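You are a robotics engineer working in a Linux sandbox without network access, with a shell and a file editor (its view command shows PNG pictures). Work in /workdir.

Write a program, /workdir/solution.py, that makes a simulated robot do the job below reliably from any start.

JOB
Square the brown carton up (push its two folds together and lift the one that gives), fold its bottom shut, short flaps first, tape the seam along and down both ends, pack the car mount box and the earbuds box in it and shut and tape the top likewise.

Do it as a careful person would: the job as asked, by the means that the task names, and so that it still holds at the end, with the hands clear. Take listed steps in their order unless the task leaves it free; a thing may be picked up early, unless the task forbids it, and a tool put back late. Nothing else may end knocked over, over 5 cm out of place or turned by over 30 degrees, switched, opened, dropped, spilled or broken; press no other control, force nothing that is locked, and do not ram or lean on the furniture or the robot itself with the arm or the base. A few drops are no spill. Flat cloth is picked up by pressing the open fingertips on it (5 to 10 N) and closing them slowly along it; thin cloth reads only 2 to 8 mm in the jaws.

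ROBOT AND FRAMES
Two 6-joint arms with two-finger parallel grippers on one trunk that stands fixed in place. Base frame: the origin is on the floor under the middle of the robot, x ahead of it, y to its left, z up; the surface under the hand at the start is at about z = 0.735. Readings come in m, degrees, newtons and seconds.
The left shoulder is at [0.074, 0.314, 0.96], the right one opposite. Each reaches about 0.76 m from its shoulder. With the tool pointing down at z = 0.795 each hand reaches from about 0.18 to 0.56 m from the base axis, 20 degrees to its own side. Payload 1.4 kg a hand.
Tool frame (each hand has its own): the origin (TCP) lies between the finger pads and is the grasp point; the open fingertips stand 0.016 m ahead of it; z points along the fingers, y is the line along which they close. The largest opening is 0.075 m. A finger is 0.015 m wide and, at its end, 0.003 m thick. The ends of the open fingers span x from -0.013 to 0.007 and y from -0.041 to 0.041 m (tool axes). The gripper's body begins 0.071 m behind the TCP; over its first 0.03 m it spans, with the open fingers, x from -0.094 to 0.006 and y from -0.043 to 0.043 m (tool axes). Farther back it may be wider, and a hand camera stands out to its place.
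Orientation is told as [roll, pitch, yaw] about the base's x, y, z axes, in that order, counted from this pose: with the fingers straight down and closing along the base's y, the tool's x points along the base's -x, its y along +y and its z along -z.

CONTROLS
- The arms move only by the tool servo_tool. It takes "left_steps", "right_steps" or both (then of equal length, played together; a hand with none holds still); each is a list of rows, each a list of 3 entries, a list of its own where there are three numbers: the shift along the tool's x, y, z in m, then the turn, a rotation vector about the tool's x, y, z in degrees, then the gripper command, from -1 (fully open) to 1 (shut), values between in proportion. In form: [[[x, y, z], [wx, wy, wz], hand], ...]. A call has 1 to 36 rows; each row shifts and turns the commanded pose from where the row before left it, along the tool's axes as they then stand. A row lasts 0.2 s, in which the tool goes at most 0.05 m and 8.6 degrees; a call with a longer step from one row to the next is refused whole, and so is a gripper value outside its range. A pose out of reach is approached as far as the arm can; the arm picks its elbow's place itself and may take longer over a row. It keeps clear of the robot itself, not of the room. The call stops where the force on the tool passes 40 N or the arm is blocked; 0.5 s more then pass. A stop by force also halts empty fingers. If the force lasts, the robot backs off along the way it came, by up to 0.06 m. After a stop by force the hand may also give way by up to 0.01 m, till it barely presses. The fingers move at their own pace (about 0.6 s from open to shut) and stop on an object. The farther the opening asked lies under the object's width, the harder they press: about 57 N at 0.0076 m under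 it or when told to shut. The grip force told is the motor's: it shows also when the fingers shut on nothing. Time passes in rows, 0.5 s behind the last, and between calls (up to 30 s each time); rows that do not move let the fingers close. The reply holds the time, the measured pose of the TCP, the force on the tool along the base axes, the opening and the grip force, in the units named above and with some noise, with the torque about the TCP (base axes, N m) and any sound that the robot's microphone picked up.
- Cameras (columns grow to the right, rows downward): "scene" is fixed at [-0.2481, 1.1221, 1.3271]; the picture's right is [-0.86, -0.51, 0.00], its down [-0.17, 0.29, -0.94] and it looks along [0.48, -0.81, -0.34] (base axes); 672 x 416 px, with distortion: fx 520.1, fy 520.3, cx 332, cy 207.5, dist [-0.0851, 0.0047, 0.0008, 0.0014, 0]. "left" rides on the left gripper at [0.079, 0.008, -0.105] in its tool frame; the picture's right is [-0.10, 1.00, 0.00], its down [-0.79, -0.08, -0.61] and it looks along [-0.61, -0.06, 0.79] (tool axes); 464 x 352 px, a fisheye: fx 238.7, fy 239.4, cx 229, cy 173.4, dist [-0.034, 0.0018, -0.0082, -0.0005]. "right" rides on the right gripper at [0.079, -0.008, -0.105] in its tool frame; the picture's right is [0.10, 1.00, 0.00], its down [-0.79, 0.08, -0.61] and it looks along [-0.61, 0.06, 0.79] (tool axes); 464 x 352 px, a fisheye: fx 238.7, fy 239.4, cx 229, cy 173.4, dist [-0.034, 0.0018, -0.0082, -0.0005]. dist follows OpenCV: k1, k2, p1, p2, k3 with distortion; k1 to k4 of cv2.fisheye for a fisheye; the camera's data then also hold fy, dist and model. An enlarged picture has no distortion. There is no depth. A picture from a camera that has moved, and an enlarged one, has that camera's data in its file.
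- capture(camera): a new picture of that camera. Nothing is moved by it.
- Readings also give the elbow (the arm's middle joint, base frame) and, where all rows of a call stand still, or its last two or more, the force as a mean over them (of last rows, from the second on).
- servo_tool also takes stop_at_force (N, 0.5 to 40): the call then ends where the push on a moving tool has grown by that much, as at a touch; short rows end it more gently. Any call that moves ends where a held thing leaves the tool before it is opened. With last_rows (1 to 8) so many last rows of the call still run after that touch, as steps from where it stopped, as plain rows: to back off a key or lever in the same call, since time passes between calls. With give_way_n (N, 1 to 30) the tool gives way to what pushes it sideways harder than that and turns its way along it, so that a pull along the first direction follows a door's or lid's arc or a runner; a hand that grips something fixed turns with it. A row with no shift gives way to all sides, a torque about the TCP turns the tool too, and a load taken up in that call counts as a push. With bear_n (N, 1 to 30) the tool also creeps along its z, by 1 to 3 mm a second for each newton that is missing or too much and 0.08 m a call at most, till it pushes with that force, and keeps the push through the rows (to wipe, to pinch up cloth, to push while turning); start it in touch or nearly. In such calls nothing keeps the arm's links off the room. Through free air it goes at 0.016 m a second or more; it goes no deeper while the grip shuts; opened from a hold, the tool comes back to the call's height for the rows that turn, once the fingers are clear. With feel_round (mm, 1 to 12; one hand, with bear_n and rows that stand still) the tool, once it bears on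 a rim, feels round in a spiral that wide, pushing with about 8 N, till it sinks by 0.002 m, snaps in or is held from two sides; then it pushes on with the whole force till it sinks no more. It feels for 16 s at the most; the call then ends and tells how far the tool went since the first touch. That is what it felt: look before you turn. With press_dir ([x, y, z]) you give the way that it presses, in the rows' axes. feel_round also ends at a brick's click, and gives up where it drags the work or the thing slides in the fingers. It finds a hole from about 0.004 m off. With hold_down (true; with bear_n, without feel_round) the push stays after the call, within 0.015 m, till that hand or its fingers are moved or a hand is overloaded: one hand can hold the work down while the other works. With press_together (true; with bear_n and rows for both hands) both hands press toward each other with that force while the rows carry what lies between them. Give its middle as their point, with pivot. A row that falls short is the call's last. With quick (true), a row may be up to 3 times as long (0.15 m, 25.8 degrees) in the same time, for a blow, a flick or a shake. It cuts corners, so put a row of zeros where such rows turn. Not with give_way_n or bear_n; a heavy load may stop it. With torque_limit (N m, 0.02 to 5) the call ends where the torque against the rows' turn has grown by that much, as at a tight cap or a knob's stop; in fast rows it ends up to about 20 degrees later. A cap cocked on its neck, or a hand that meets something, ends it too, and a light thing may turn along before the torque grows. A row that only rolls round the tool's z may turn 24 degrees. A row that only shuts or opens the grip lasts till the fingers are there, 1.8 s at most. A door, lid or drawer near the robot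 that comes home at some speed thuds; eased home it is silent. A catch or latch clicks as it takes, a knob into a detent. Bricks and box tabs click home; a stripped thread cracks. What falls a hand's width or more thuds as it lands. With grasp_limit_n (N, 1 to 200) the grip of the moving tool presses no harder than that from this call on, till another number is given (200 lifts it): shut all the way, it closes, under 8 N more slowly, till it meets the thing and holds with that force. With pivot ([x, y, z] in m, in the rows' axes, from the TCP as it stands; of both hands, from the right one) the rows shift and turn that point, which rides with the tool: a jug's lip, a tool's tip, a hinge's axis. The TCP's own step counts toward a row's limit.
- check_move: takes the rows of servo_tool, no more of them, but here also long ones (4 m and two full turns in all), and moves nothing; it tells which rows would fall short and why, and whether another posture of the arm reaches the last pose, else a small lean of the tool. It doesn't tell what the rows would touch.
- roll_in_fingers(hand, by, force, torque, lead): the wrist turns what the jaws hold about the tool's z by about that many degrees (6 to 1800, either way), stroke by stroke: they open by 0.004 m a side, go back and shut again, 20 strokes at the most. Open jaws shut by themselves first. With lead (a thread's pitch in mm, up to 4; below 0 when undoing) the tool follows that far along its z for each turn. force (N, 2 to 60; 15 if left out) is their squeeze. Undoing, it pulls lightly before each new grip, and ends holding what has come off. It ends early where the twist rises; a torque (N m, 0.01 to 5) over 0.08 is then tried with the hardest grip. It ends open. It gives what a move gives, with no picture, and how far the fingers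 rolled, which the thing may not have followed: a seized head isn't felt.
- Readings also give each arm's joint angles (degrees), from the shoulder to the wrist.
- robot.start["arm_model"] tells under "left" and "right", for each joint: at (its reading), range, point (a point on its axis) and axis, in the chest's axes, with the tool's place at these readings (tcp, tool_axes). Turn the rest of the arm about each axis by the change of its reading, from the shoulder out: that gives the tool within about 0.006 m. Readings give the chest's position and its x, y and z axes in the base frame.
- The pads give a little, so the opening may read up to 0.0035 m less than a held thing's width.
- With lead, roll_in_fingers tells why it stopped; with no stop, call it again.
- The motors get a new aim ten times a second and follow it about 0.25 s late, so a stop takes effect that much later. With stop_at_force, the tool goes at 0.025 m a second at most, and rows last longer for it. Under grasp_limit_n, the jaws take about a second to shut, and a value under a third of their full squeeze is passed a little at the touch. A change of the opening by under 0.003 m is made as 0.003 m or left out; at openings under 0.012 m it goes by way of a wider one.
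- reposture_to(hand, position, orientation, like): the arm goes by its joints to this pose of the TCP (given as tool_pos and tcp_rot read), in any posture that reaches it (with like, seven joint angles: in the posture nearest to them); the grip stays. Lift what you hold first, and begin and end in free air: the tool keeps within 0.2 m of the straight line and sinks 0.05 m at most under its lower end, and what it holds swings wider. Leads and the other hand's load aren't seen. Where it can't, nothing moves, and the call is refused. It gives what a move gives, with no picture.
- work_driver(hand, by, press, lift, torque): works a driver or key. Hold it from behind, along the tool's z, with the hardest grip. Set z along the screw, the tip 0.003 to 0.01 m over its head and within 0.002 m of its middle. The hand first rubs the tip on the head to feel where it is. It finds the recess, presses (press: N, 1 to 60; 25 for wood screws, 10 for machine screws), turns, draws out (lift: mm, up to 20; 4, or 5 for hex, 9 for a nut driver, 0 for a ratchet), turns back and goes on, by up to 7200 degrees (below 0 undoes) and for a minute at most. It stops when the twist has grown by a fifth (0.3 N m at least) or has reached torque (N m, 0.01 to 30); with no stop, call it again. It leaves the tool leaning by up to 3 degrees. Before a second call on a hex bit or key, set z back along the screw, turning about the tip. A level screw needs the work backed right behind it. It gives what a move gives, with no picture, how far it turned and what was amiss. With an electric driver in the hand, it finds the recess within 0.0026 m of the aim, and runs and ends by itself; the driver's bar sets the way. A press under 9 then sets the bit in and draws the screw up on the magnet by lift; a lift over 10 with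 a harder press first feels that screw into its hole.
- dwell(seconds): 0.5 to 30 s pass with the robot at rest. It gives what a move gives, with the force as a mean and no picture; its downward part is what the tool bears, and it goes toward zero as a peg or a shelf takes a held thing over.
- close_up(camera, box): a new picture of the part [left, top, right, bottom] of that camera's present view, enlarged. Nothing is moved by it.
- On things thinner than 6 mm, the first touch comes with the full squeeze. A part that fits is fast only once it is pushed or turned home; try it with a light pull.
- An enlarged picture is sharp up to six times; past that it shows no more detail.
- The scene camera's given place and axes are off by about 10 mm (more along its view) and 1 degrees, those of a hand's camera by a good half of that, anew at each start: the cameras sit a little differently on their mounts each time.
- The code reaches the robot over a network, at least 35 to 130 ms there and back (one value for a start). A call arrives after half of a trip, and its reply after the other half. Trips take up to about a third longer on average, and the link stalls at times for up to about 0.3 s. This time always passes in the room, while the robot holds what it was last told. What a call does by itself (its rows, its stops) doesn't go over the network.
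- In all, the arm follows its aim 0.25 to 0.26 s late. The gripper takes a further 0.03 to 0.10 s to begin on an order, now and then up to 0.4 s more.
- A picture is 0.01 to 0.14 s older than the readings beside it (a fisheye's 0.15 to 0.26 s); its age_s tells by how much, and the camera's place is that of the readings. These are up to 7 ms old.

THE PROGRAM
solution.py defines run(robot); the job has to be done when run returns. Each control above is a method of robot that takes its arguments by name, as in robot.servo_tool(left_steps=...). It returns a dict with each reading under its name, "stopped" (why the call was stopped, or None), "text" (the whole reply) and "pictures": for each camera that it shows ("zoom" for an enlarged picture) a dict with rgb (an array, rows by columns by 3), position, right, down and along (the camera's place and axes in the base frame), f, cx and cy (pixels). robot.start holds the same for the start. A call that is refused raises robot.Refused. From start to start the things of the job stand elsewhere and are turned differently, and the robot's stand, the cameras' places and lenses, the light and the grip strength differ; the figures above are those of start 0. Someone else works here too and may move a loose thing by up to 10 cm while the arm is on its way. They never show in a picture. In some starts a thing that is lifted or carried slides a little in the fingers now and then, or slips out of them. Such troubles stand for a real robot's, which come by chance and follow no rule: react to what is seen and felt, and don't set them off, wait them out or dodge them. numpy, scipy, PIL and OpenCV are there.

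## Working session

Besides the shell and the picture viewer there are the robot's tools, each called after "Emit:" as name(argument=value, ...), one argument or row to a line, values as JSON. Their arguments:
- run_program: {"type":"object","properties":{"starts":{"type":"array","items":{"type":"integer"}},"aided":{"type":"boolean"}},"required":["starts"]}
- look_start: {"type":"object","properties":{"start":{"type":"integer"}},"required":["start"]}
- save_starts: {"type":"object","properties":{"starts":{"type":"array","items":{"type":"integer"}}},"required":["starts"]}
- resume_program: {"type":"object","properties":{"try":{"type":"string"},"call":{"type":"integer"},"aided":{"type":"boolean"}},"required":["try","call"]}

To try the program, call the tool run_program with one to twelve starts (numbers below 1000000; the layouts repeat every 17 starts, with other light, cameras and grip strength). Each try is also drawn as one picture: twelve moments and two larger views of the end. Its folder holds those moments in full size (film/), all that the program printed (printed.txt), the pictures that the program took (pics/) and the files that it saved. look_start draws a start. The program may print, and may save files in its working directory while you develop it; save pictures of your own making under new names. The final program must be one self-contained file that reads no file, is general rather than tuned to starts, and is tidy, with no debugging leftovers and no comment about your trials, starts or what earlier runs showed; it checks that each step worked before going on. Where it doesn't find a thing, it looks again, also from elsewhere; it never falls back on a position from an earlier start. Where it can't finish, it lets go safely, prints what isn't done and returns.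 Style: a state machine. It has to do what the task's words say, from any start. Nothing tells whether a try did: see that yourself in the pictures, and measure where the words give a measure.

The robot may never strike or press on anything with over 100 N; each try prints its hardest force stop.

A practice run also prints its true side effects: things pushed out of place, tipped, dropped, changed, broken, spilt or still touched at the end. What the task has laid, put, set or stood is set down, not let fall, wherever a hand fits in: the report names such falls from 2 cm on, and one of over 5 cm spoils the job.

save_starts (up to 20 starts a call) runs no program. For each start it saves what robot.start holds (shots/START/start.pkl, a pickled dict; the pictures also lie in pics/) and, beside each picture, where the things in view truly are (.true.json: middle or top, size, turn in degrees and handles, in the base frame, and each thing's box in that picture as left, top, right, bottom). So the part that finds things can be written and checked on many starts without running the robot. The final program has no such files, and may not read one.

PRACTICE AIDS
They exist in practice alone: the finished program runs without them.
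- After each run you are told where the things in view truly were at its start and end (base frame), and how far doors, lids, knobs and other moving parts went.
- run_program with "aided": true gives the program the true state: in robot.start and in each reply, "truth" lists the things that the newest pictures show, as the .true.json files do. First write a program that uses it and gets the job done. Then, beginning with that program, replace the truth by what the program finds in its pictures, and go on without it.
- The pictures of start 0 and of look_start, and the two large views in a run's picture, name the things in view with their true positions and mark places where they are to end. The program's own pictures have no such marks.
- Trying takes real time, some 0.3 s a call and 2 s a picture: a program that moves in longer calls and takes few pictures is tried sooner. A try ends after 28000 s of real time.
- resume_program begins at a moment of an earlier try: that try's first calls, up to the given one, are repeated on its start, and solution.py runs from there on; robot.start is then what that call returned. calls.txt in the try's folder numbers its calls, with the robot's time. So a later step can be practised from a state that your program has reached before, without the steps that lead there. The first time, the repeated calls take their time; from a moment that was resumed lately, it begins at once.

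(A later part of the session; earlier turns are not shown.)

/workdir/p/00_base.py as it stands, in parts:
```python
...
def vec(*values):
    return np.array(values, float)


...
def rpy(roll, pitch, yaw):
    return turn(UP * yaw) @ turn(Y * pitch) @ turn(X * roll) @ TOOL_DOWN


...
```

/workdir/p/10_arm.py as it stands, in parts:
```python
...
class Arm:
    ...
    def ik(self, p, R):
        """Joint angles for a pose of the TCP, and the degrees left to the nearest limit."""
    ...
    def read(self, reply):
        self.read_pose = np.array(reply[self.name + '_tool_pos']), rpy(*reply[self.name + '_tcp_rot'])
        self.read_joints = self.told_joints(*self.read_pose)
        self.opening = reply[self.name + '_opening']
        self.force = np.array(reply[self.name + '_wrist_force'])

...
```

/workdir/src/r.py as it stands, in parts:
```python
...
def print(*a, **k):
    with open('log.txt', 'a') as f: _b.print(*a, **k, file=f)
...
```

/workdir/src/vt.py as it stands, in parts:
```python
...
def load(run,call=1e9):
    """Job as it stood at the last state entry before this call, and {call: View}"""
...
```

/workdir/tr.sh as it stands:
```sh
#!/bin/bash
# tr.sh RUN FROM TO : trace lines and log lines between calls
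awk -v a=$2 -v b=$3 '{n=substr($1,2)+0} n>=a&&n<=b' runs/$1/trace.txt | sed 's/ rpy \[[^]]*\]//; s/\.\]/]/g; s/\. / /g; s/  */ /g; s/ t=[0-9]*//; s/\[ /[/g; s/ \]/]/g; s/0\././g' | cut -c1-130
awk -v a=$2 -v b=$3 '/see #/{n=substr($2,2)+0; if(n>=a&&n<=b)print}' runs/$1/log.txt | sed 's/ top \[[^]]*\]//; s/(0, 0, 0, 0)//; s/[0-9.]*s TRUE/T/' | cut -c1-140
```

```bash
cd /workdir && sed -n '/== tape t=[0-9]* call 253/,$p' runs/090_start12/log.txt | grep -v "HEARD.*rip" | sed -E 's/\(0, 0, 0, 0\)//; s/([[ (-])0\./\1./g; s/  */ /g; s/[0-9.]*s TRUE/T/' | cut -c1-210; ./tr.sh 090_start12 264 268 | grep -v "look:\|see #";  ./tr.sh 090_start12 286 304 | grep -v "look:\|see #"
```

```text
== tape t=428 call 253
 see #257 q=0.86 (.440 -.003 yaw -91 sh 94 UP (90, 97, 90, 97)) T [ .445 -.004 .867] yaw 89 top [ . -. -1.] wall 88 {'kb': 90, 'fb': 91, 'lb': 102, 'rb': 100}
 spot #260 tape gun [ .39 -.441 55.104] ([.392, -.444, .77], 54.0)
 spot #262 tape gun [ .392 -.437 55.878] ([.392, -.444, .77], 54.0)
 spot #264 tape gun [ .392 -.437 55.902] ([.392, -.444, .77], 54.0)
STOPPED 449.8 stopped in row 4 (right hand): the held thing left the tool; the commanded pose is now the measured one
TROUBLE t=450 call 267 stopped in row 4 (right hand): the held thing left the tool; the commanded pose is now the measured one
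tape: stopped in row 4 (right hand): the held thing left the tool; the commanded pose is now the measured one
 see #275 q=0.76 (.438 -.006 yaw -91 sh 90 UP (90, 97, 90, 97)) T [ .446 -.005 .867] yaw 88 top [ . -. -1.] wall 88 {'kb': 91, 'fb': 91, 'lb': 102, 'rb': 100}
== tape t=461 call 275
 see #279 q=0.86 (.439 -.002 yaw -91 sh 93 UP (90, 97, 90, 97)) T [ .446 -.005 .867] yaw 88 top [ . -. -1.] wall 88 {'kb': 91, 'fb': 91, 'lb': 102, 'rb': 100}
 spot #282 tape gun [ .398 -.454 61.181] ([.402, -.458, .77], 60.0)
 spot #284 tape gun [ .399 -.455 60.841] ([.402, -.458, .77], 60.0)
 spot #286 tape gun [ .401 -.453 61.532] ([.402, -.458, .77], 60.0)
 spot #288 tape gun [ .402 -.452 61.641] ([.402, -.458, .77], 60.0)
TROUBLE t=499 call 302 the roller has left its way
tape: the roller has left its way
 see #317 q=0.72 (.439 .036 yaw -89 sh 93 UP (90, 97, 90, 97)) T [.448 .034 .867] yaw 90 top [-. -. -1.] wall 88 {'kb': 90, 'fb': 91, 'lb': 102, 'rb': 100}
== tape t=522 call 317
 see #321 q=0.89 (.440 .038 yaw -89 sh 94 UP (90, 97, 90, 97)) T [.448 .034 .867] yaw 90 top [-. -. -1.] wall 88 {'kb': 90, 'fb': 91, 'lb': 102, 'rb': 100}
 spot #324 tape gun [ .386 -.439 54.532] ([.389, -.443, .77], 54.0)
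 spot #326 tape gun [ .388 -.438 55.574] ([.389, -.443, .77], 54.0)
 spot #328 tape gun [ .388 -.438 55.601] ([.389, -.443, .77], 54.0)
TROUBLE t=558 call 342 the roller has left its way
tape: the roller has left its way
HEARD 566.6 snap
 see #357 q=0.76 (.440 .079 yaw -88 sh 93 UP (90, 97, 90, 97)) T [.448 .074 .867] yaw 91 top [ . . -1.] wall 88 {'kb': 90, 'fb': 91, 'lb': 102, 'rb': 100}
== tape t=581 call 357
TROUBLE t=585 call 359 the left hand is held up
tape: the left hand is held up
== return_gun t=593 call 364
 spot #367 tape gun [ .387 -.443 56.088] ([.388, -.443, .77], 54.0)
 spot #369 tape gun [ .386 -.44 55.015] ([.388, -.443, .77], 54.0)
 spot #371 tape gun [ .391 -.434 54.809] ([.388, -.443, .77], 54.0)
STOPPED 611.0 stopped in row 2 (right hand): the force on the tool passed its limit at 40 N (the readings are from after the stop); the commanded pose is now the measured one
TROUBLE t=611 call 379 stopped in row 2 (right hand): the force on the tool passed its limit at 40 N (the readings are from after the stop); the commanded pose is now the measured one
Not done: stuck at "tape", with 1 of 4 seam ends taped and 0 of 2 boxes packed.
== end t=619 call 384
#265 pick:1054 r n=4 p [.407 -.411 .769] err [-2 1 -1] rot [0 0 -0] F [-1 -1 3] o .075 L5/0
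#266 pick:1055 r n=6 p [.408 -.413 .768] err [-0 -0 -2] rot [0 0 -0] F [-1 0 2] o .022 L6/1
#267 tape:1449 r n=4 p [.401 -.432 .884] err [10 5 14] rot [3 -3 -0] F [-0 0 1] o .000 L0/0
#268 clear_hands:1650 l n=2 p [.455 .038 1.004] err [18 -16 79] rot [-9 -9 -0] F [-2 0 -2] o .045 L66/10
#287 approach:1043 r n=1 p [.406 -.438 .803] err [-1 2 -1] rot [0 -0 0] F [-0 -1 2] o .075 L5/0
#289 pick:1054 r n=4 p [.415 -.424 .769] err [-1 2 -1] rot [0 0 0] F [0 -0 2] o .075 L6/0
#290 pick:1055 r n=6 p [.416 -.423 .768] err [0 2 -2] rot [1 0 -1] F [0 -2 2] o .022 L5/0
#291 tape:1449 r n=4 p [.403 -.45 .874] err [1 2 4] rot [0 -0 -0] F [1 -0 -6] o .022 L27/5
#292 run_strip:1486 r n=15 p [.439 -.269 .931] err [-1 1 1] rot [0 0 -0] F [2 -2 -2] o .022 L23/4
#293 roll:1479 r n=4 p [.436 -.163 .876] err [-2 3 1] rot [1 0 -0] F [3 -3 -3] o .022 L30/5
#294 roll:1479 r n=2 p [.438 -.14 .873] err [-1 2 2] rot [1 0 -0] F [3 -3 -5] o .022 L31/6
#295 roll:1479 r n=2 p [.415 -.095 .889] err [-24 32 19] rot [5 1 5] F [4 -2 -3] o .022 L28/5
#296 roll:1479 r n=2 p [.427 -.096 .894] err [-26 32 17] rot [5 2 4] F [-3 -1 -7] o .022 L30/5
#297 roll:1479 r n=2 p [.435 -.096 .907] err [-24 32 17] rot [5 2 4] F [-1 -0 -7] o .022 L31/4
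#298 roll:1479 r n=1 p [.439 -.097 .918] err [-23 31 17] rot [5 2 4] F [-1 -1 -6] o .022 L37/6
#299 roll:1479 r n=2 p [.456 -.119 .922] err [-6 5 4] rot [1 0 1] F [0 -0 -7] o .022 L42/7
#300 roll:1479 r n=2 p [.446 -.118 .931] err [-5 6 4] rot [1 0 1] F [2 0 -6] o .022 L39/6
#301 roll:1479 r n=3 p [.446 -.108 .929] err [0 -0 1] rot [0 -0 -0] F [-2 -0 -6] o .022 L44/7
#302 roll:1479 r n=2 p [.417 -.115 .903] err [-24 -15 -29] rot [-3 5 0] F [-3 -2 -8] o .022 L35/6
#303 clear_hands:1650 l n=2 p [.453 .039 1.001] err [17 -15 75] rot [-9 -9 -0] F [-2 -0 -2] o .045 L62/10
#304 clear_hands:1652 l n=3 p [.446 .044 1.041] err [10 -9 71] rot [-9 -9 -0] F [-3 1 -3] o .045 L61/11
```

```bash
cd /workdir && grep -n -A14 "def anchor" p_089/10_arm.py; grep -n -A3 "def angles" p_089/00_base.py; grep -n "anchor" p_089/40_job.py; grep -B1 -A6 "TEXT" runs/090_start1/log.txt | cut -c1-420 | head -30; grep  "TEXT" runs/090_start16/log.txt | cut -c1-520; ./tr.sh 090_start1 183 190 | grep -v "see #"; ./tr.sh 090_start16 420 436 | grep -v "see #"
```

```text
221:    def anchor(self, arm):
222-        """In free air: makes the robot's commanded pose the one that is on record here."""
223-        p, R = arm.command
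224-        q = arm.told_joints(p, R)
225-        self.note(self.robot.reposture_to(hand=arm.name, position=p.tolist(), orientation=angles(R).tolist(),
226-                                          like=np.insert(q, 2, 0).tolist()))
227-
228-    def move(self, routes, speed=.15, by_joints=False, **options):
229-        """routes: for each arm a goal or a list of them; the arms pass their goals in step."""
230-        routes = {arm: [route] if isinstance(route, Goal) else route for arm, route in routes.items()}
231-        plans = {arm: [(arm.q, arm.lead, arm.grip)] for arm in routes}
232-        for k in range(max(map(len, routes.values()))):
233-            goals = {arm: route[min(k, len(route) - 1)] for arm, route in routes.items()}
234-            count = max(arm.duration(*plans[arm][-1][:2], goal, by_joints, speed)
235-                        for arm, goal in goals.items())
69:def angles(R):
70-    return Rotation.from_matrix(R @ TOOL_DOWN).as_euler('xyz', degrees=True)
71-
72-
477:        def anchor(push):
496:            self.body.move({left: [brace(ZERO, .03), finger(left, 0, off=.035)], right: anchor(ZERO)})
497:            if fold(left, right, anchor):
HEARD 322.7 snap
TEXT 337.8 ["right hand out of reach, approached as far as the arm can: row 1 (row 1: the arm can't take that pose from this posture; short by 0.0 m and 5.0 degrees)"]
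TROUBLE t=338 call 187 a pose was out of reach
tape: a pose was out of reach
  see #195 q=0.76 (0.434 -0.039 yaw -82 sh 89 UP (90, 97, 90, 97)) 0.9s TRUE [ 0.447 -0.034  0.867] yaw -82 top [-0. -0. -1.] wall 89 {'kb': 91, 'kt': 7, 'fb': 91, 'ft': -2, 'lb': 100, 'lt': 1, 'rb': 96, 'rt': -1}
== tape t=349 call 195
  see #199 q=0.73 (0.441 -0.040 yaw -82 sh 89 UP (90, 97, 90, 97)) 0.5s TRUE [ 0.452 -0.033  0.867] yaw -82 top [-0.01 -0.   -1.  ] wall 89 {'kb': 91, 'kt': 11, 'fb': 91, 'ft': -6, 'lb': 100, 'lt': 1, 'rb': 97, 'rt': -1}
  spot #202 tape gun [ 0.397 -0.435 54.575] ([0.409, -0.434, 0.77], 54.0)
TEXT 691.0 ['left hand out of reach, approached as far as the arm can: row 6 (row 6: the arm would meet the other arm; short by 0.02 m and 5.0 degrees)']
TEXT 691.8 ['left hand out of reach, approached as far as the arm can: row 1 (row 1: the arm would meet the other arm; short by 0.005 m and 1.0 degrees)']
TEXT 692.6 ['left hand out of reach, approached as far as the arm can: row 1 (row 1: the arm would meet the other arm; short by 0.005 m and 1.0 degrees)']
TEXT 693.4 ['left hand out of reach, approached as far as the arm can: row 1 (row 1: the arm would meet the other arm; short by 0.005 m and 1.0 degrees)']
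#183 put:1104 r n=2 p [.374 -.465 .831] err [1 -1 -2] rot [-0 0 0] F [-0 2 -2] o .022 L13/4
#184 let_go:1096 r n=3 p [.392 -.44 .788] err [2 0 -2] rot [-0 0 0] F [-0 -0 -2] o .022 L14/4
#185 let_go:1097 r n=3 p [.397 -.437 .775] err [7 3 5] rot [2 -2 0] F [-1 0 0] o .022 L5/1
#186 let_go:1100 r n=1 p [.396 -.438 .772] err [6 2 2] rot [1 -2 -0] F [0 -1 3] o .022 L20/4
#187 let_go:1101 r n=4 p [.397 -.438 .774] err [7 2 4] rot [2 -2 -0] F [-0 -0 -0] o .075 L0/0
#188 clear_hands:1650 l n=1 p [.322 .398 .951] err [-1 0 -0] rot [-0 0 0] F [2 1 -0] o .045 L5/0
#189 clear_hands:1652 l n=1 p [.323 .398 .971] err [-1 1 1] rot [0 -0 0] F [-0 -1 -3] o .045 L5/0
#190 clear_hands:1650 r n=1 p [.413 -.408 .744] err [-5 -1 -14] rot [-0 -1 -0] F [2 -2 6] o .075 L7/2
#421 look:940 r n=9 p [.248 -.194 1.098] err [-3 -0 0] rot [0 -0 0] F [1 2 0] o .075 L9/1
#423 pack:1615 l n=8 p [.371 .027 .972] err [1 1 2] rot [-0 -0 -0] F [-4 4 -4] o .054 L3/0
#425 pack:1617 l n=4 p [.37 .028 .891] err [0 2 1] rot [0 0 -0] F [-2 1 -1] o .054 L4/0
#426 pack:1618 l n=6 p [.37 .028 .78] err [-0 2 -0] rot [0 0 0] F [-4 3 -1] o .054 L6/1
#427 let_go:1096 l n=1 p [.371 .028 .764] err [1 2 -0] rot [0 0 -0] F [-3 1 -1] o .054 L5/1
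#428 let_go:1097 l n=3 p [.368 .025 .756] err [-2 -1 11] rot [-1 1 -0] F [1 -3 4] o .054 L15/0
#429 let_go:1100 l n=1 p [.367 .025 .754] err [-3 -1 10] rot [-1 1 -0] F [1 -1 8] o .054 L22/1
#430 let_go:1101 l n=4 p [.367 .025 .754] err [-4 -1 9] rot [-1 1 -0] F [2 -2 9] o .075 L22/1
#431 pack:1620 l n=8 p [.345 .027 .963] err [0 1 3] rot [-0 -0 -0] F [-2 3 -3] o .070 L7/1
#432 look:940 l n=9 p [.251 .254 1.099] err [-0 2 1] rot [-0 -0 -0] F [-1 -2 1] o .075 L1/0
#432 look:940 r n=9 p [.247 -.189 1.098] err [-4 -0 1] rot [1 -1 0] F [-2 -3 -3] o .075 L6/0
#435 holds:991 l n=6 p [.373 .062 .971] err [-6 18 11] rot [-4 2 3] F [-4 4 -2] o .075 L0/0
#436 clear_hands:1650 l n=1 p [.373 .062 .971] err [0 0 0] rot [0 0 0] F [-2 2 -0] o .075 L0/0
```

```bash
cd /workdir && ls runs/090_start1 | head -20; sed -n 184,189p runs/090_start1/calls.txt | cut -c1-600; grep "reach" runs/090_start*/log.txt | grep '!!' | sed 's/runs.090_//; s/.log.txt//' | cut -c1-150 | head -20; grep "#18[3-7] " runs/090_start1/trace.txt | cut -c1-120
```

```text
calls.txt
film
film.png
log.txt
pics
printed.txt
shots.pkl
solution.py
states.pkl
trace.txt
184 333.6 s servo_tool
185 334.8 s servo_tool
186 335.7 s servo_tool
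187 337.8 s servo_tool
188 338.6 s servo_tool
189 339.5 s servo_tool
start10:!! reach left [0.462 0.169 0.986] [  78.  -24. -161.] [  -5.    8.  125.    8.   15. -116.] 2.0
start10:!! reach left [0.295 0.29  0.935] [ 0. 15.  0.] [  2.   6. 101.  88.  89.   2.] -0.1
start11:!! reach left [0.462 0.169 0.986] [  78.  -24. -161.] [  -5.    7.  126.    9.   14. -117.] 0.9
start15:!! reach right [ 0.58  -0.064  0.948] [  0. -32.  25.] [24. 57. 27. 64. 89. -1.] 1.4
start15:!! reach left [0.462 0.166 0.956] [  78.  -24. -161.] [  -5.   10.  131.    1.   14. -116.] 1.5
start15:!! reach left [0.462 0.169 0.986] [  78.  -24. -161.] [  -5.    7.  127.   10.   14. -118.] 0.1
start15:!! reach left [0.361 0.219 0.941] [-0. 20.  0.] [13. 24. 78. 97. 86. 12.] -9.3
start15:!! reach left [0.367 0.219 0.907] [-0. 20.  0.] [13. 26. 83. 90. 86. 12.] -2.4
start15:!! reach left [0.37  0.219 0.887] [-0. 20.  0.] [13. 27. 86. 86. 86. 12.] 1.6
start15:!! reach left [0.339 0.219 0.941] [-0. 18. -1.] [14. 18. 86. 94. 86. 12.] -5.9
start15:!! reach left [0.324 0.219 0.908] [ 0. 19. -1.] [15. 16. 96. 87. 85. 13.] 1.3
start15:!! reach left [0.299 0.22  0.941] [ 0. 18. -1.] [16.  9. 97. 92. 85. 14.] -3.7
start16:!! reach left [0.462 0.169 0.986] [  78.  -24. -161.] [  -5.    7.  126.    8.   14. -116.] 1.7
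start2:!! reach left [0.462 0.169 0.986] [  78.  -24. -161.] [  -5.   10.  123.    9.   14. -117.] 1.3
start2:!! reach left [0.338 0.272 0.941] [ 0. 19. -1.] [ 5. 21. 82. 96. 89.  4.] -7.6
start2:!! reach left [0.343 0.272 0.908] [-0. 19. -1.] [ 5. 22. 87. 89. 89.  4.] -0.6
start2:!! reach left [0.325 0.274 0.908] [ 0. 18. -2.] [ 5. 17. 94. 87. 89.  3.] 1.4
start2:!! reach left [0.285 0.28  0.941] [ 0. 15. -4.] [ 5.  5. 99. 90. 90.  1.] -2.1
start3:!! reach left [0.46  0.22  0.761] [ 0. 30. -0.] [  9.  93.  14. 104.  86.   7.] -43.9
start3:!! reach left [0.457 0.152 0.941] [-0. 30. 31.] [  9.  73.  14. 117.  71.  36.] -38.6
#183 t=332 put:1104 r n=2 p [ 0.374 -0.465  0.831] rpy [   0.   25. -125.] err [ 1. -1. -2.] rot [-0.  0.  0.] F [-0.  2
#184 t=334 let_go:1096 r n=3 p [ 0.392 -0.44   0.788] rpy [   0.   25. -125.] err [ 2.  0. -2.] rot [-0.  0.  0.] F [-0.
#185 t=335 let_go:1097 r n=3 p [ 0.397 -0.437  0.775] rpy [   1.   28. -125.] err [7. 3. 5.] rot [ 2. -2.  0.] F [-1.  0
#186 t=336 let_go:1100 r n=1 p [ 0.396 -0.438  0.772] rpy [   1.   27. -125.] err [6. 2. 2.] rot [ 1. -2. -0.] F [ 0. -1
#187 t=338 let_go:1101 r n=4 p [ 0.397 -0.438  0.774] rpy [   1.   28. -125.] err [7. 2. 4.] rot [ 2. -2. -0.] F [-0. -0
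```

```bash
cd /workdir && cat > /tmp/t1.py <<'E'
exec(open('/workdir/src/vt.py').read())
for s in (1,10,11,2,9):
    job,V=load('090_start%d'%s)
    r=job.right
    q,m=r.ik(vec(.407,-.411,.77),rpy(1,27,-125)); print(s,q.round(),m, (q-r.offset).round(), r.offset.round(1))
E
python3 /tmp/t1.py; cat src/vt.py; cat src/dry.py
```

```text
1 [-35.  39. 115.  25.  63.  91.] 27.30743578699615 [-35.  39. 115.  24.  60.  92.] [ 0.5  0.1  0.1  1.5  2.8 -1.4]
10 [-36.  38. 116.  25.  63.  90.] 28.475912657416544 [-36.  38. 116.  24.  63.  92.] [ 0.3  0.2  0.1  1.2  0.4 -2.8]
11 [-36.  39. 115.  25.  63.  90.] 28.23325418935913 [-36.  39. 115.  25.  62.  90.] [ 0.2 -0.   0.2  0.5  1.1  0.1]
2 [-37.  37. 117.  25.  63.  88.] 29.576683188171003 [-37.  37. 117.  22.  64.  83.] [-0.2  0.   0.2  3.4 -0.9  5.1]
9 [-36.  38. 116.  25.  63.  89.] 28.834095577453695 [-36.  38. 116.  25.  63.  87.] [ 0.1 -0.1  0.1 -0.1  0.   1.7]
import glob,json,pickle,base64,sys,time
for f in sorted(glob.glob('/workdir/p/[0-9]*.py')): exec(open(f).read())
np.set_printoptions(precision=3,suppress=True,linewidth=220)
def draw(v,blocks,sc=2,reach=3,rows=None):
    im=cv2.resize(np.ascontiguousarray(v.lens['rgb'][...,::-1]),None,fx=sc,fy=sc,interpolation=cv2.INTER_CUBIC)
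    h=cv2.resize(v.hidden,None,fx=sc,fy=sc,interpolation=0)>0; im[h]=im[h]//2+np.uint8([60,0,0])
    e=v.edges(blocks,reach)
    if e:
        P=v.project(placed(blocks,e.owners,e.places))
        for p,s,d in zip(P,e.strength,e.shift): cv2.circle(im,tuple(np.int32(((p+.5)*sc-.5)*4)),3 if sc<2 else 5,(0,255,0) if s>.3 and abs(d)<1 else (0,255,255) if s>.3 else (0,0,255),-1,shift=2)
    return im[:int(rows*sc)] if rows else im
def mont(ims,cols,fn='/workdir/v/a.png'):
    H,W=max(i.shape[0] for i in ims),max(i.shape[1] for i in ims)
    ims=[cv2.copyMakeBorder(i,0,H-i.shape[0],0,W-i.shape[1],0) for i in ims]; ims+=[ims[0]*0]*(-len(ims)%cols)
    cv2.imwrite(fn,np.vstack([np.hstack(ims[i:i+cols]) for i in range(0,len(ims),cols)]))
def things(L): return {t['name'].replace('brown carton ',''):t for t in L}
import types,os
exec(open('/workdir/p/dev.py').read())
def load(run,call=1e9):
    """Job as it stood at the last state entry before this call, and {call: View}"""
    d=sorted(glob.glob(f'/workdir/runs/{run}*'))[0]; L=pickle.load(open(d+'/states.pkl','rb')); S=[s for s in L if s['call']<=call and s['call']>0]; S=S[-1] if S else L[0]
    st=pickle.load(open('/workdir/shots/0/start.pkl','rb')); job=Job(types.SimpleNamespace(start=st)); load_job(job,S['job']); V={}
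    for s in pickle.load(open(d+'/shots.pkl','rb')):
        v=View({**s['lens'],'rgb':cv2.imdecode(s['png'],1)}); v.arm=getattr(job,s['arm']); v.joints={getattr(job,k):q for k,q in s['joints'].items()}; v.openings={getattr(job,k):q for k,q in s['openings'].items()}
        v.truth=things(s['truth'] or []); v.call=s['call']; V[s['call']]=job.eyes.place(v)
    return job,V
"""kinematic dry run: margins of every planned point"""
import glob,pickle,types,sys,os
for f in sorted(glob.glob('/workdir/p/[0-9]*.py')): exec(open(f).read())
np.set_printoptions(precision=3,suppress=True,linewidth=220)
ST=pickle.load(open('/workdir/shots/0/start.pkl','rb'))
LOG=[];angles=lambda R:Rotation.from_matrix(R @ TOOL_DOWN).as_euler('xyz', degrees=True)
_j=Arm.joints
def where():
    f=sys._getframe(2)
    while f and (f.f_code.co_name in('move','fly','leg','duration','<listcomp>','<genexpr>','<dictcomp>','joints','play','insist','reach','grip','max') ): f=f.f_back
    return '%s:%d'%(f.f_code.co_name,f.f_lineno)
def joints(s,g):
    LOG.append((s.ease(g),s.name[0],where(),g.p.round(3),angles(g.R).round(),_j(s,g).round()));return _j(s,g)
Arm.joints=joints
def play(s,plans,**o):
    for a,pl in plans.items():
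        a.q,a.lead,a.grip=pl[-1];a.read_joints=a.q.copy();a.opening=(1-a.grip)/2*.075
        if o.get('grasp_limit_n') and a.grip==SHUT: a.opening=s.width
    s.time+=len(pl)*.2+.7;s.sounds+='rip'
Body.play=play;Body.wait=lambda s,t:setattr(s,'time',s.time+t)
def make(carton,board=(.45,-.08,0)):
    job=Job(types.SimpleNamespace(start=ST));job.board=vec(*board);job.bench=vec(.435,-.01,0);job.carton=carton;job.right.wall=board[1]-.6
    job.eyes.take=lambda a:None
    job.match=lambda st,sp:(1,st[0]);job.holds=lambda n:True;job.has_slid=lambda a:False;job.taped=lambda *a:True
    def spot(name,v,g,s): job.body.width=.023 if name==GUN else .054;return np.array(g)
    job.spot=spot;job.places={GUN:GUN_REST.copy(),'car mount box':vec(.4,.3,10),'earbuds box':vec(.3,.42,30)};job.gun_home=vec(.36,-.55,10)
    for a in job.arms: a.q=vec(*REST);a.read_joints=a.q.copy()
    return job
def worst(job,state):
    del LOG[:]
    try: getattr(job,state)()
    except Trouble as t: print('T',t,end=' ')
    return min([l for l in LOG if 'find_c' not in l[2]],key=lambda l:l[0])
def table(state,near,far=UNFOLDED,standing=True,xs=(.37,.40,.43,.46),ys=(-.08,-.04,0,.04,.08),yaw=-90):
    print(state,'ys',ys)
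    for x in xs:
        W=[worst(make(Carton(x,y,yaw,90,standing,near,far)),state) for y in ys]
        print(' x %.3f'%x,' '.join('%4.0f %s %-22s'%w[:3] for w in W))
```

```bash
cd /workdir && ./tr.sh 090_start12 372 384 | grep -v "see #"; grep "spot" runs/090_start12/log.txt | grep gun | head -6; grep "#37[5-9] " runs/090_start12/trace.txt | cut -c1-100;  python3 - <<'E'
exec(open('/workdir/src/vt.py').read())
job,V=load('090_start12'); print(job.gun_home,job.board)
E
```

```text
#372 pick:1054 r n=4 p [.406 -.41 .771] err [-2 -0 1] rot [0 -0 0] F [-1 -1 2] o .075 L8/0
#373 pick:1055 r n=6 p [.407 -.409 .77] err [-2 0 -0] rot [0 0 -0] F [-1 -0 2] o .022 L7/0
#374 shift:1114 r n=3 p [.407 -.417 .839] err [4 -1 6] rot [-0 -1 0] F [1 0 -6] o .022 L16/3
#375 put:1104 r n=10 p [.301 -.712 .844] err [12 0 5] rot [0 -3 2] F [-4 8 -2] o .022 L7/2
#376 let_go:1096 r n=3 p [.311 -.716 .81] err [10 -7 20] rot [-0 -5 1] F [-3 1 4] o .022 L20/2
#377 let_go:1097 r n=3 p [.311 -.716 .785] err [10 -7 15] rot [-0 -4 0] F [-4 1 3] o .022 L15/2
#378 let_go:1100 r n=1 p [.31 -.716 .782] err [9 -6 12] rot [-0 -4 -0] F [-1 -2 10] o .022 L34/5
#379 let_go:1101 r n=4 p [.303 -.704 .762] err [2 5 -8] rot [1 -1 0] F [1 -1 2] o .075 L0/0
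#380 clear_hands:1650 l n=4 p [.373 .288 1.008] err [18 -8 28] rot [-9 -10 0] F [2 -1 2] o .075 L25/11
#381 clear_hands:1652 l n=1 p [.373 .288 1.009] err [18 -8 28] rot [-9 -10 0] F [2 0 2] o .075 L25/11
#382 clear_hands:1650 r n=1 p [.334 -.697 .746] err [-1 0 -1] rot [0 0 -0] F [-4 4 2] o .075 L10/1
#383 clear_hands:1652 r n=6 p [.337 -.694 .868] err [3 2 1] rot [-0 0 0] F [-0 -0 -2] o .075 L14/1
#384 clear_hands:1659 l n=11 p [.351 .296 .995] err [18 -11 20] rot [-9 -9 0] F [0 1 -0] o .075 L28/13
#384 clear_hands:1659 r n=11 p [.333 -.307 .971] err [1 -1 -2] rot [-0 0 -0] F [5 -1 2] o .075 L3/1
  spot #18 tape gun [ 0.302 -0.705 12.242] ([0.297, -0.706, 0.77], 11.0)
  spot #148 tape gun [ 0.3   -0.713 12.213] ([0.297, -0.706, 0.77], 11.0)
  spot #150 tape gun [ 0.301 -0.709 11.809] ([0.297, -0.706, 0.77], 11.0)
  spot #152 tape gun [ 0.301 -0.709 12.9  ] ([0.297, -0.706, 0.77], 11.0)
  spot #169 tape gun [ 0.393 -0.439 54.606] ([0.396, -0.442, 0.77], 54.0)
  spot #171 tape gun [ 0.395 -0.436 55.699] ([0.396, -0.442, 0.77], 54.0)
#375 t=607 put:1104 r n=10 p [ 0.301 -0.712  0.844] rpy [ -0. -13.  15.] err [12.  0.  5.] rot [ 0. 
#376 t=608 let_go:1096 r n=3 p [ 0.311 -0.716  0.81 ] rpy [ -1. -15.  14.] err [10. -7. 20.] rot [-0
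#377 t=609 let_go:1097 r n=3 p [ 0.311 -0.716  0.785] rpy [ -1. -14.  13.] err [10. -7. 15.] rot [-0
#378 t=610 let_go:1100 r n=1 p [ 0.31  -0.716  0.782] rpy [ -1. -14.  13.] err [ 9. -6. 12.] rot [-0
#379 t=611 let_go:1101 r n=4 p [ 0.303 -0.704  0.762] rpy [  1. -11.  13.] err [ 2.  5. -8.] rot [ 1
[ 0.301 -0.709 12.9  ] [ 0.377 -0.317  0.869]
```

View /workdir/runs/090_start12/film.png

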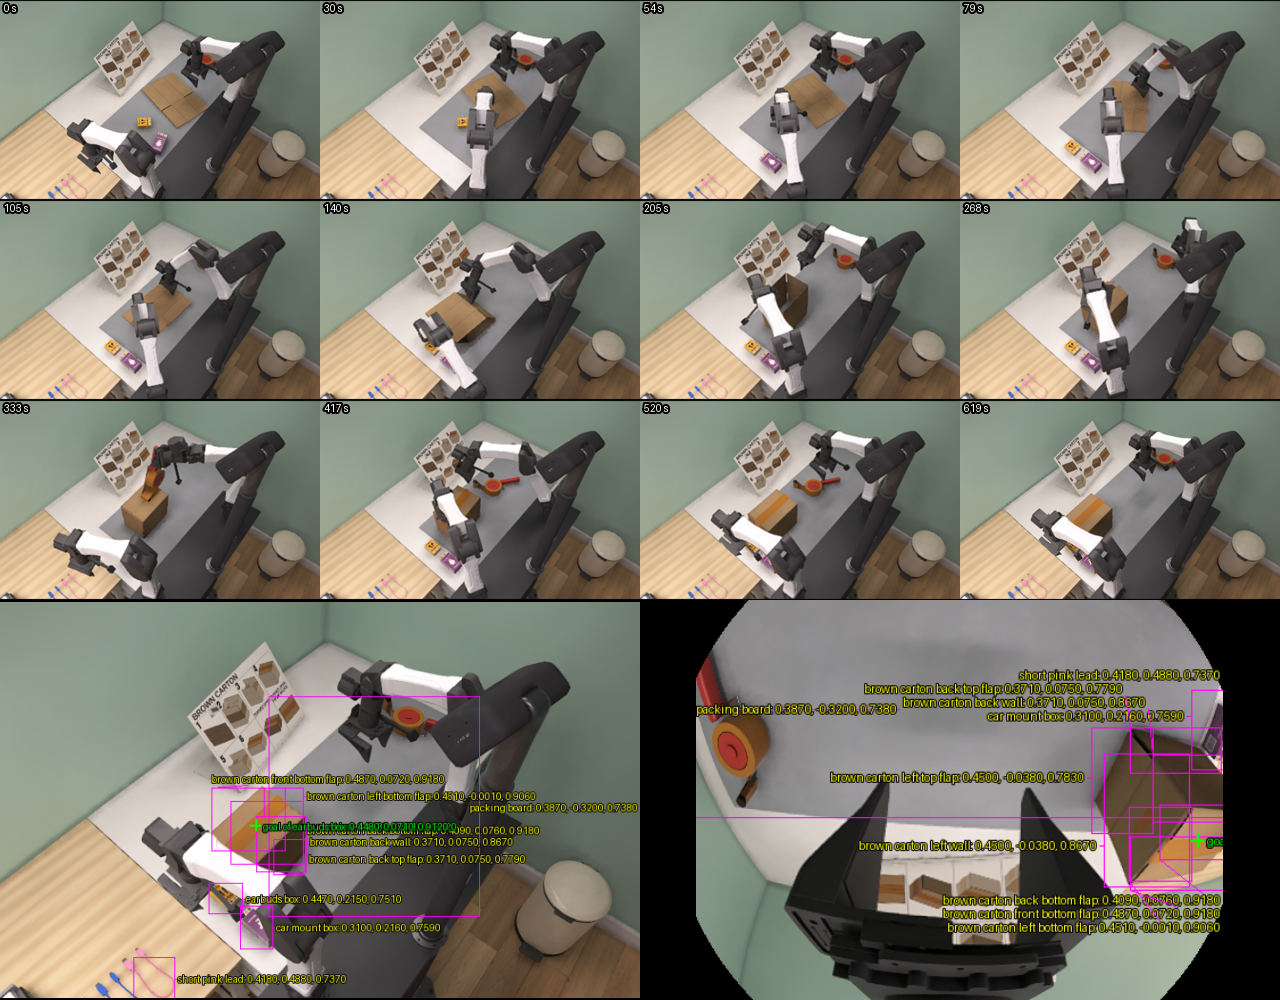

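```bash
cd /workdir && grep HEARD runs/090_start12/log.txt | tr '\n' ' '; echo; ./tr.sh 090_start12 152 160 | grep -v "see #\|look"; for s in 2 9 10 11 15 16; do echo "-- $s"; grep -E " (put|let_go):" runs/090_start$s/trace.txt | tail -6 | head -5 | sed 's/\.\]/]/g; s/\. / /g; s/  */ /g; s/ t=[0-9]*//; s/\[ /[/g; s/ \]/]/g; s/0\././g' | cut -c1-130 | sed -n '1p;3p;5p'; done
```

```text
HEARD 318.3 rip HEARD 319.3 rip HEARD 320.2 rip HEARD 321.2 rip HEARD 325.5 rip HEARD 326.7 rip HEARD 327.8 rip HEARD 334.4 rip HEARD 335.7 rip HEARD 336.9 rip HEARD 337.9 snap HEARD 551.5 rip HEARD 566.6 snap 
#153 pick:1054 r n=4 p [.328 -.7 .766] err [-2 2 -4] rot [0 0 0] F [-0 -0 2] o .075 L8/0
#154 pick:1055 r n=6 p [.328 -.702 .764] err [-2 1 -6] rot [0 0 -0] F [-0 -0 2] o .022 L7/1
#155 shift:1114 r n=4 p [.322 -.706 .833] err [1 -2 5] rot [-0 -0 -0] F [-1 2 -7] o .022 L27/4
#156 put:1104 r n=10 p [.386 -.448 .838] err [3 2 -1] rot [1 -1 0] F [2 -2 -4] o .022 L17/3
#157 let_go:1096 r n=3 p [.39 -.439 .788] err [0 1 -2] rot [1 0 -0] F [-2 -1 -2] o .022 L9/2
#158 let_go:1097 r n=3 p [.395 -.437 .775] err [5 3 5] rot [1 -1 -0] F [-4 -2 3] o .022 L6/0
#159 let_go:1100 r n=1 p [.393 -.438 .769] err [3 2 -1] rot [1 -1 -0] F [-1 -1 1] o .022 L13/2
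#160 let_go:1101 r n=4 p [.394 -.439 .769] err [4 1 -1] rot [1 -1 -0] F [0 0 -1] o .075 L14/2
-- 2
#398 put:1104 r n=7 p [.382 -.458 .839] rpy [-0 -10 10] err [1 -1 0] rot [-0 -0 0] F [-3 2 -4] o .022 L20/4
#400 let_go:1097 r n=3 p [.393 -.454 .771] rpy [-0 -10 10] err [0 1 1] rot [-0 -0 -0] F [1 -2 -0] o .022 L12/2
#402 let_go:1101 r n=4 p [.391 -.452 .768] rpy [-0 -10 10] err [-2 3 -2] rot [-0 0 -0] F [-1 0 2] o .075 L9/1
-- 9
#483 put:1104 r n=6 p [.332 -.484 .839] rpy [-1 -11 12] err [-2 -1 1] rot [-1 -0 -1] F [2 -0 -2] o .022 L15/3
#485 let_go:1097 r n=3 p [.343 -.48 .771] rpy [-0 -11 12] err [-3 0 1] rot [-0 -0 -0] F [-2 -1 1] o .022 L14/2
#487 let_go:1101 r n=4 p [.341 -.477 .764] rpy [1 -10 12] err [-5 3 -6] rot [0 1 -0] F [-1 -1 2] o .075 L3/0
-- 10
#462 put:1104 r n=8 p [.273 -.639 .841] rpy [-0 -10 12] err [-1 -3 3] rot [-0 -0 -0] F [-1 3 -4] o .022 L10/1
#464 let_go:1097 r n=3 p [.285 -.634 .772] rpy [-0 -10 12] err [-1 -1 2] rot [-0 -0 -0] F [2 -2 -2] o .022 L9/1
#466 let_go:1101 r n=4 p [.283 -.632 .767] rpy [0 -10 12] err [-3 1 -3] rot [-0 0 -0] F [-0 -0 1] o .075 L11/1
-- 11
#468 put:1104 r n=6 p [.325 -.535 .841] rpy [-1 -11 11] err [2 -2 2] rot [-1 -0 -0] F [-4 4 -3] o .022 L16/3
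#470 let_go:1097 r n=3 p [.335 -.53 .771] rpy [-0 -11 11] err [-1 0 1] rot [-0 -0 0] F [-1 -1 -0] o .022 L11/2
#472 let_go:1101 r n=4 p [.334 -.531 .771] rpy [-0 -10 11] err [-2 -1 1] rot [-0 0 -0] F [0 -0 0] o .075 L13/1
-- 15
#434 put:1104 r n=6 p [.363 -.613 .836] rpy [-1 -20 12] err [2 -4 1] rot [-1 -0 0] F [-5 4 -5] o .022 L16/3
#436 let_go:1097 r n=3 p [.388 -.609 .773] rpy [-1 -21 12] err [3 -5 3] rot [-1 -1 0] F [0 -1 1] o .022 L10/2
#438 let_go:1101 r n=4 p [.384 -.605 .763] rpy [1 -20 11] err [-0 -1 -7] rot [0 1 0] F [-2 -0 0] o .075 L11/1
-- 16
#449 put:1104 r n=7 p [.335 -.571 .838] rpy [-1 -10 11] err [1 -4 -1] rot [-1 -1 0] F [-4 5 -3] o .022 L16/2
#451 let_go:1097 r n=3 p [.345 -.565 .772] rpy [-1 -10 11] err [-1 -1 2] rot [-0 -0 0] F [-1 -1 1] o .022 L11/1
#453 let_go:1101 r n=4 p [.341 -.562 .763] rpy [0 -9 11] err [-5 3 -7] rot [0 1 0] F [0 -1 1] o .075 L5/0
```

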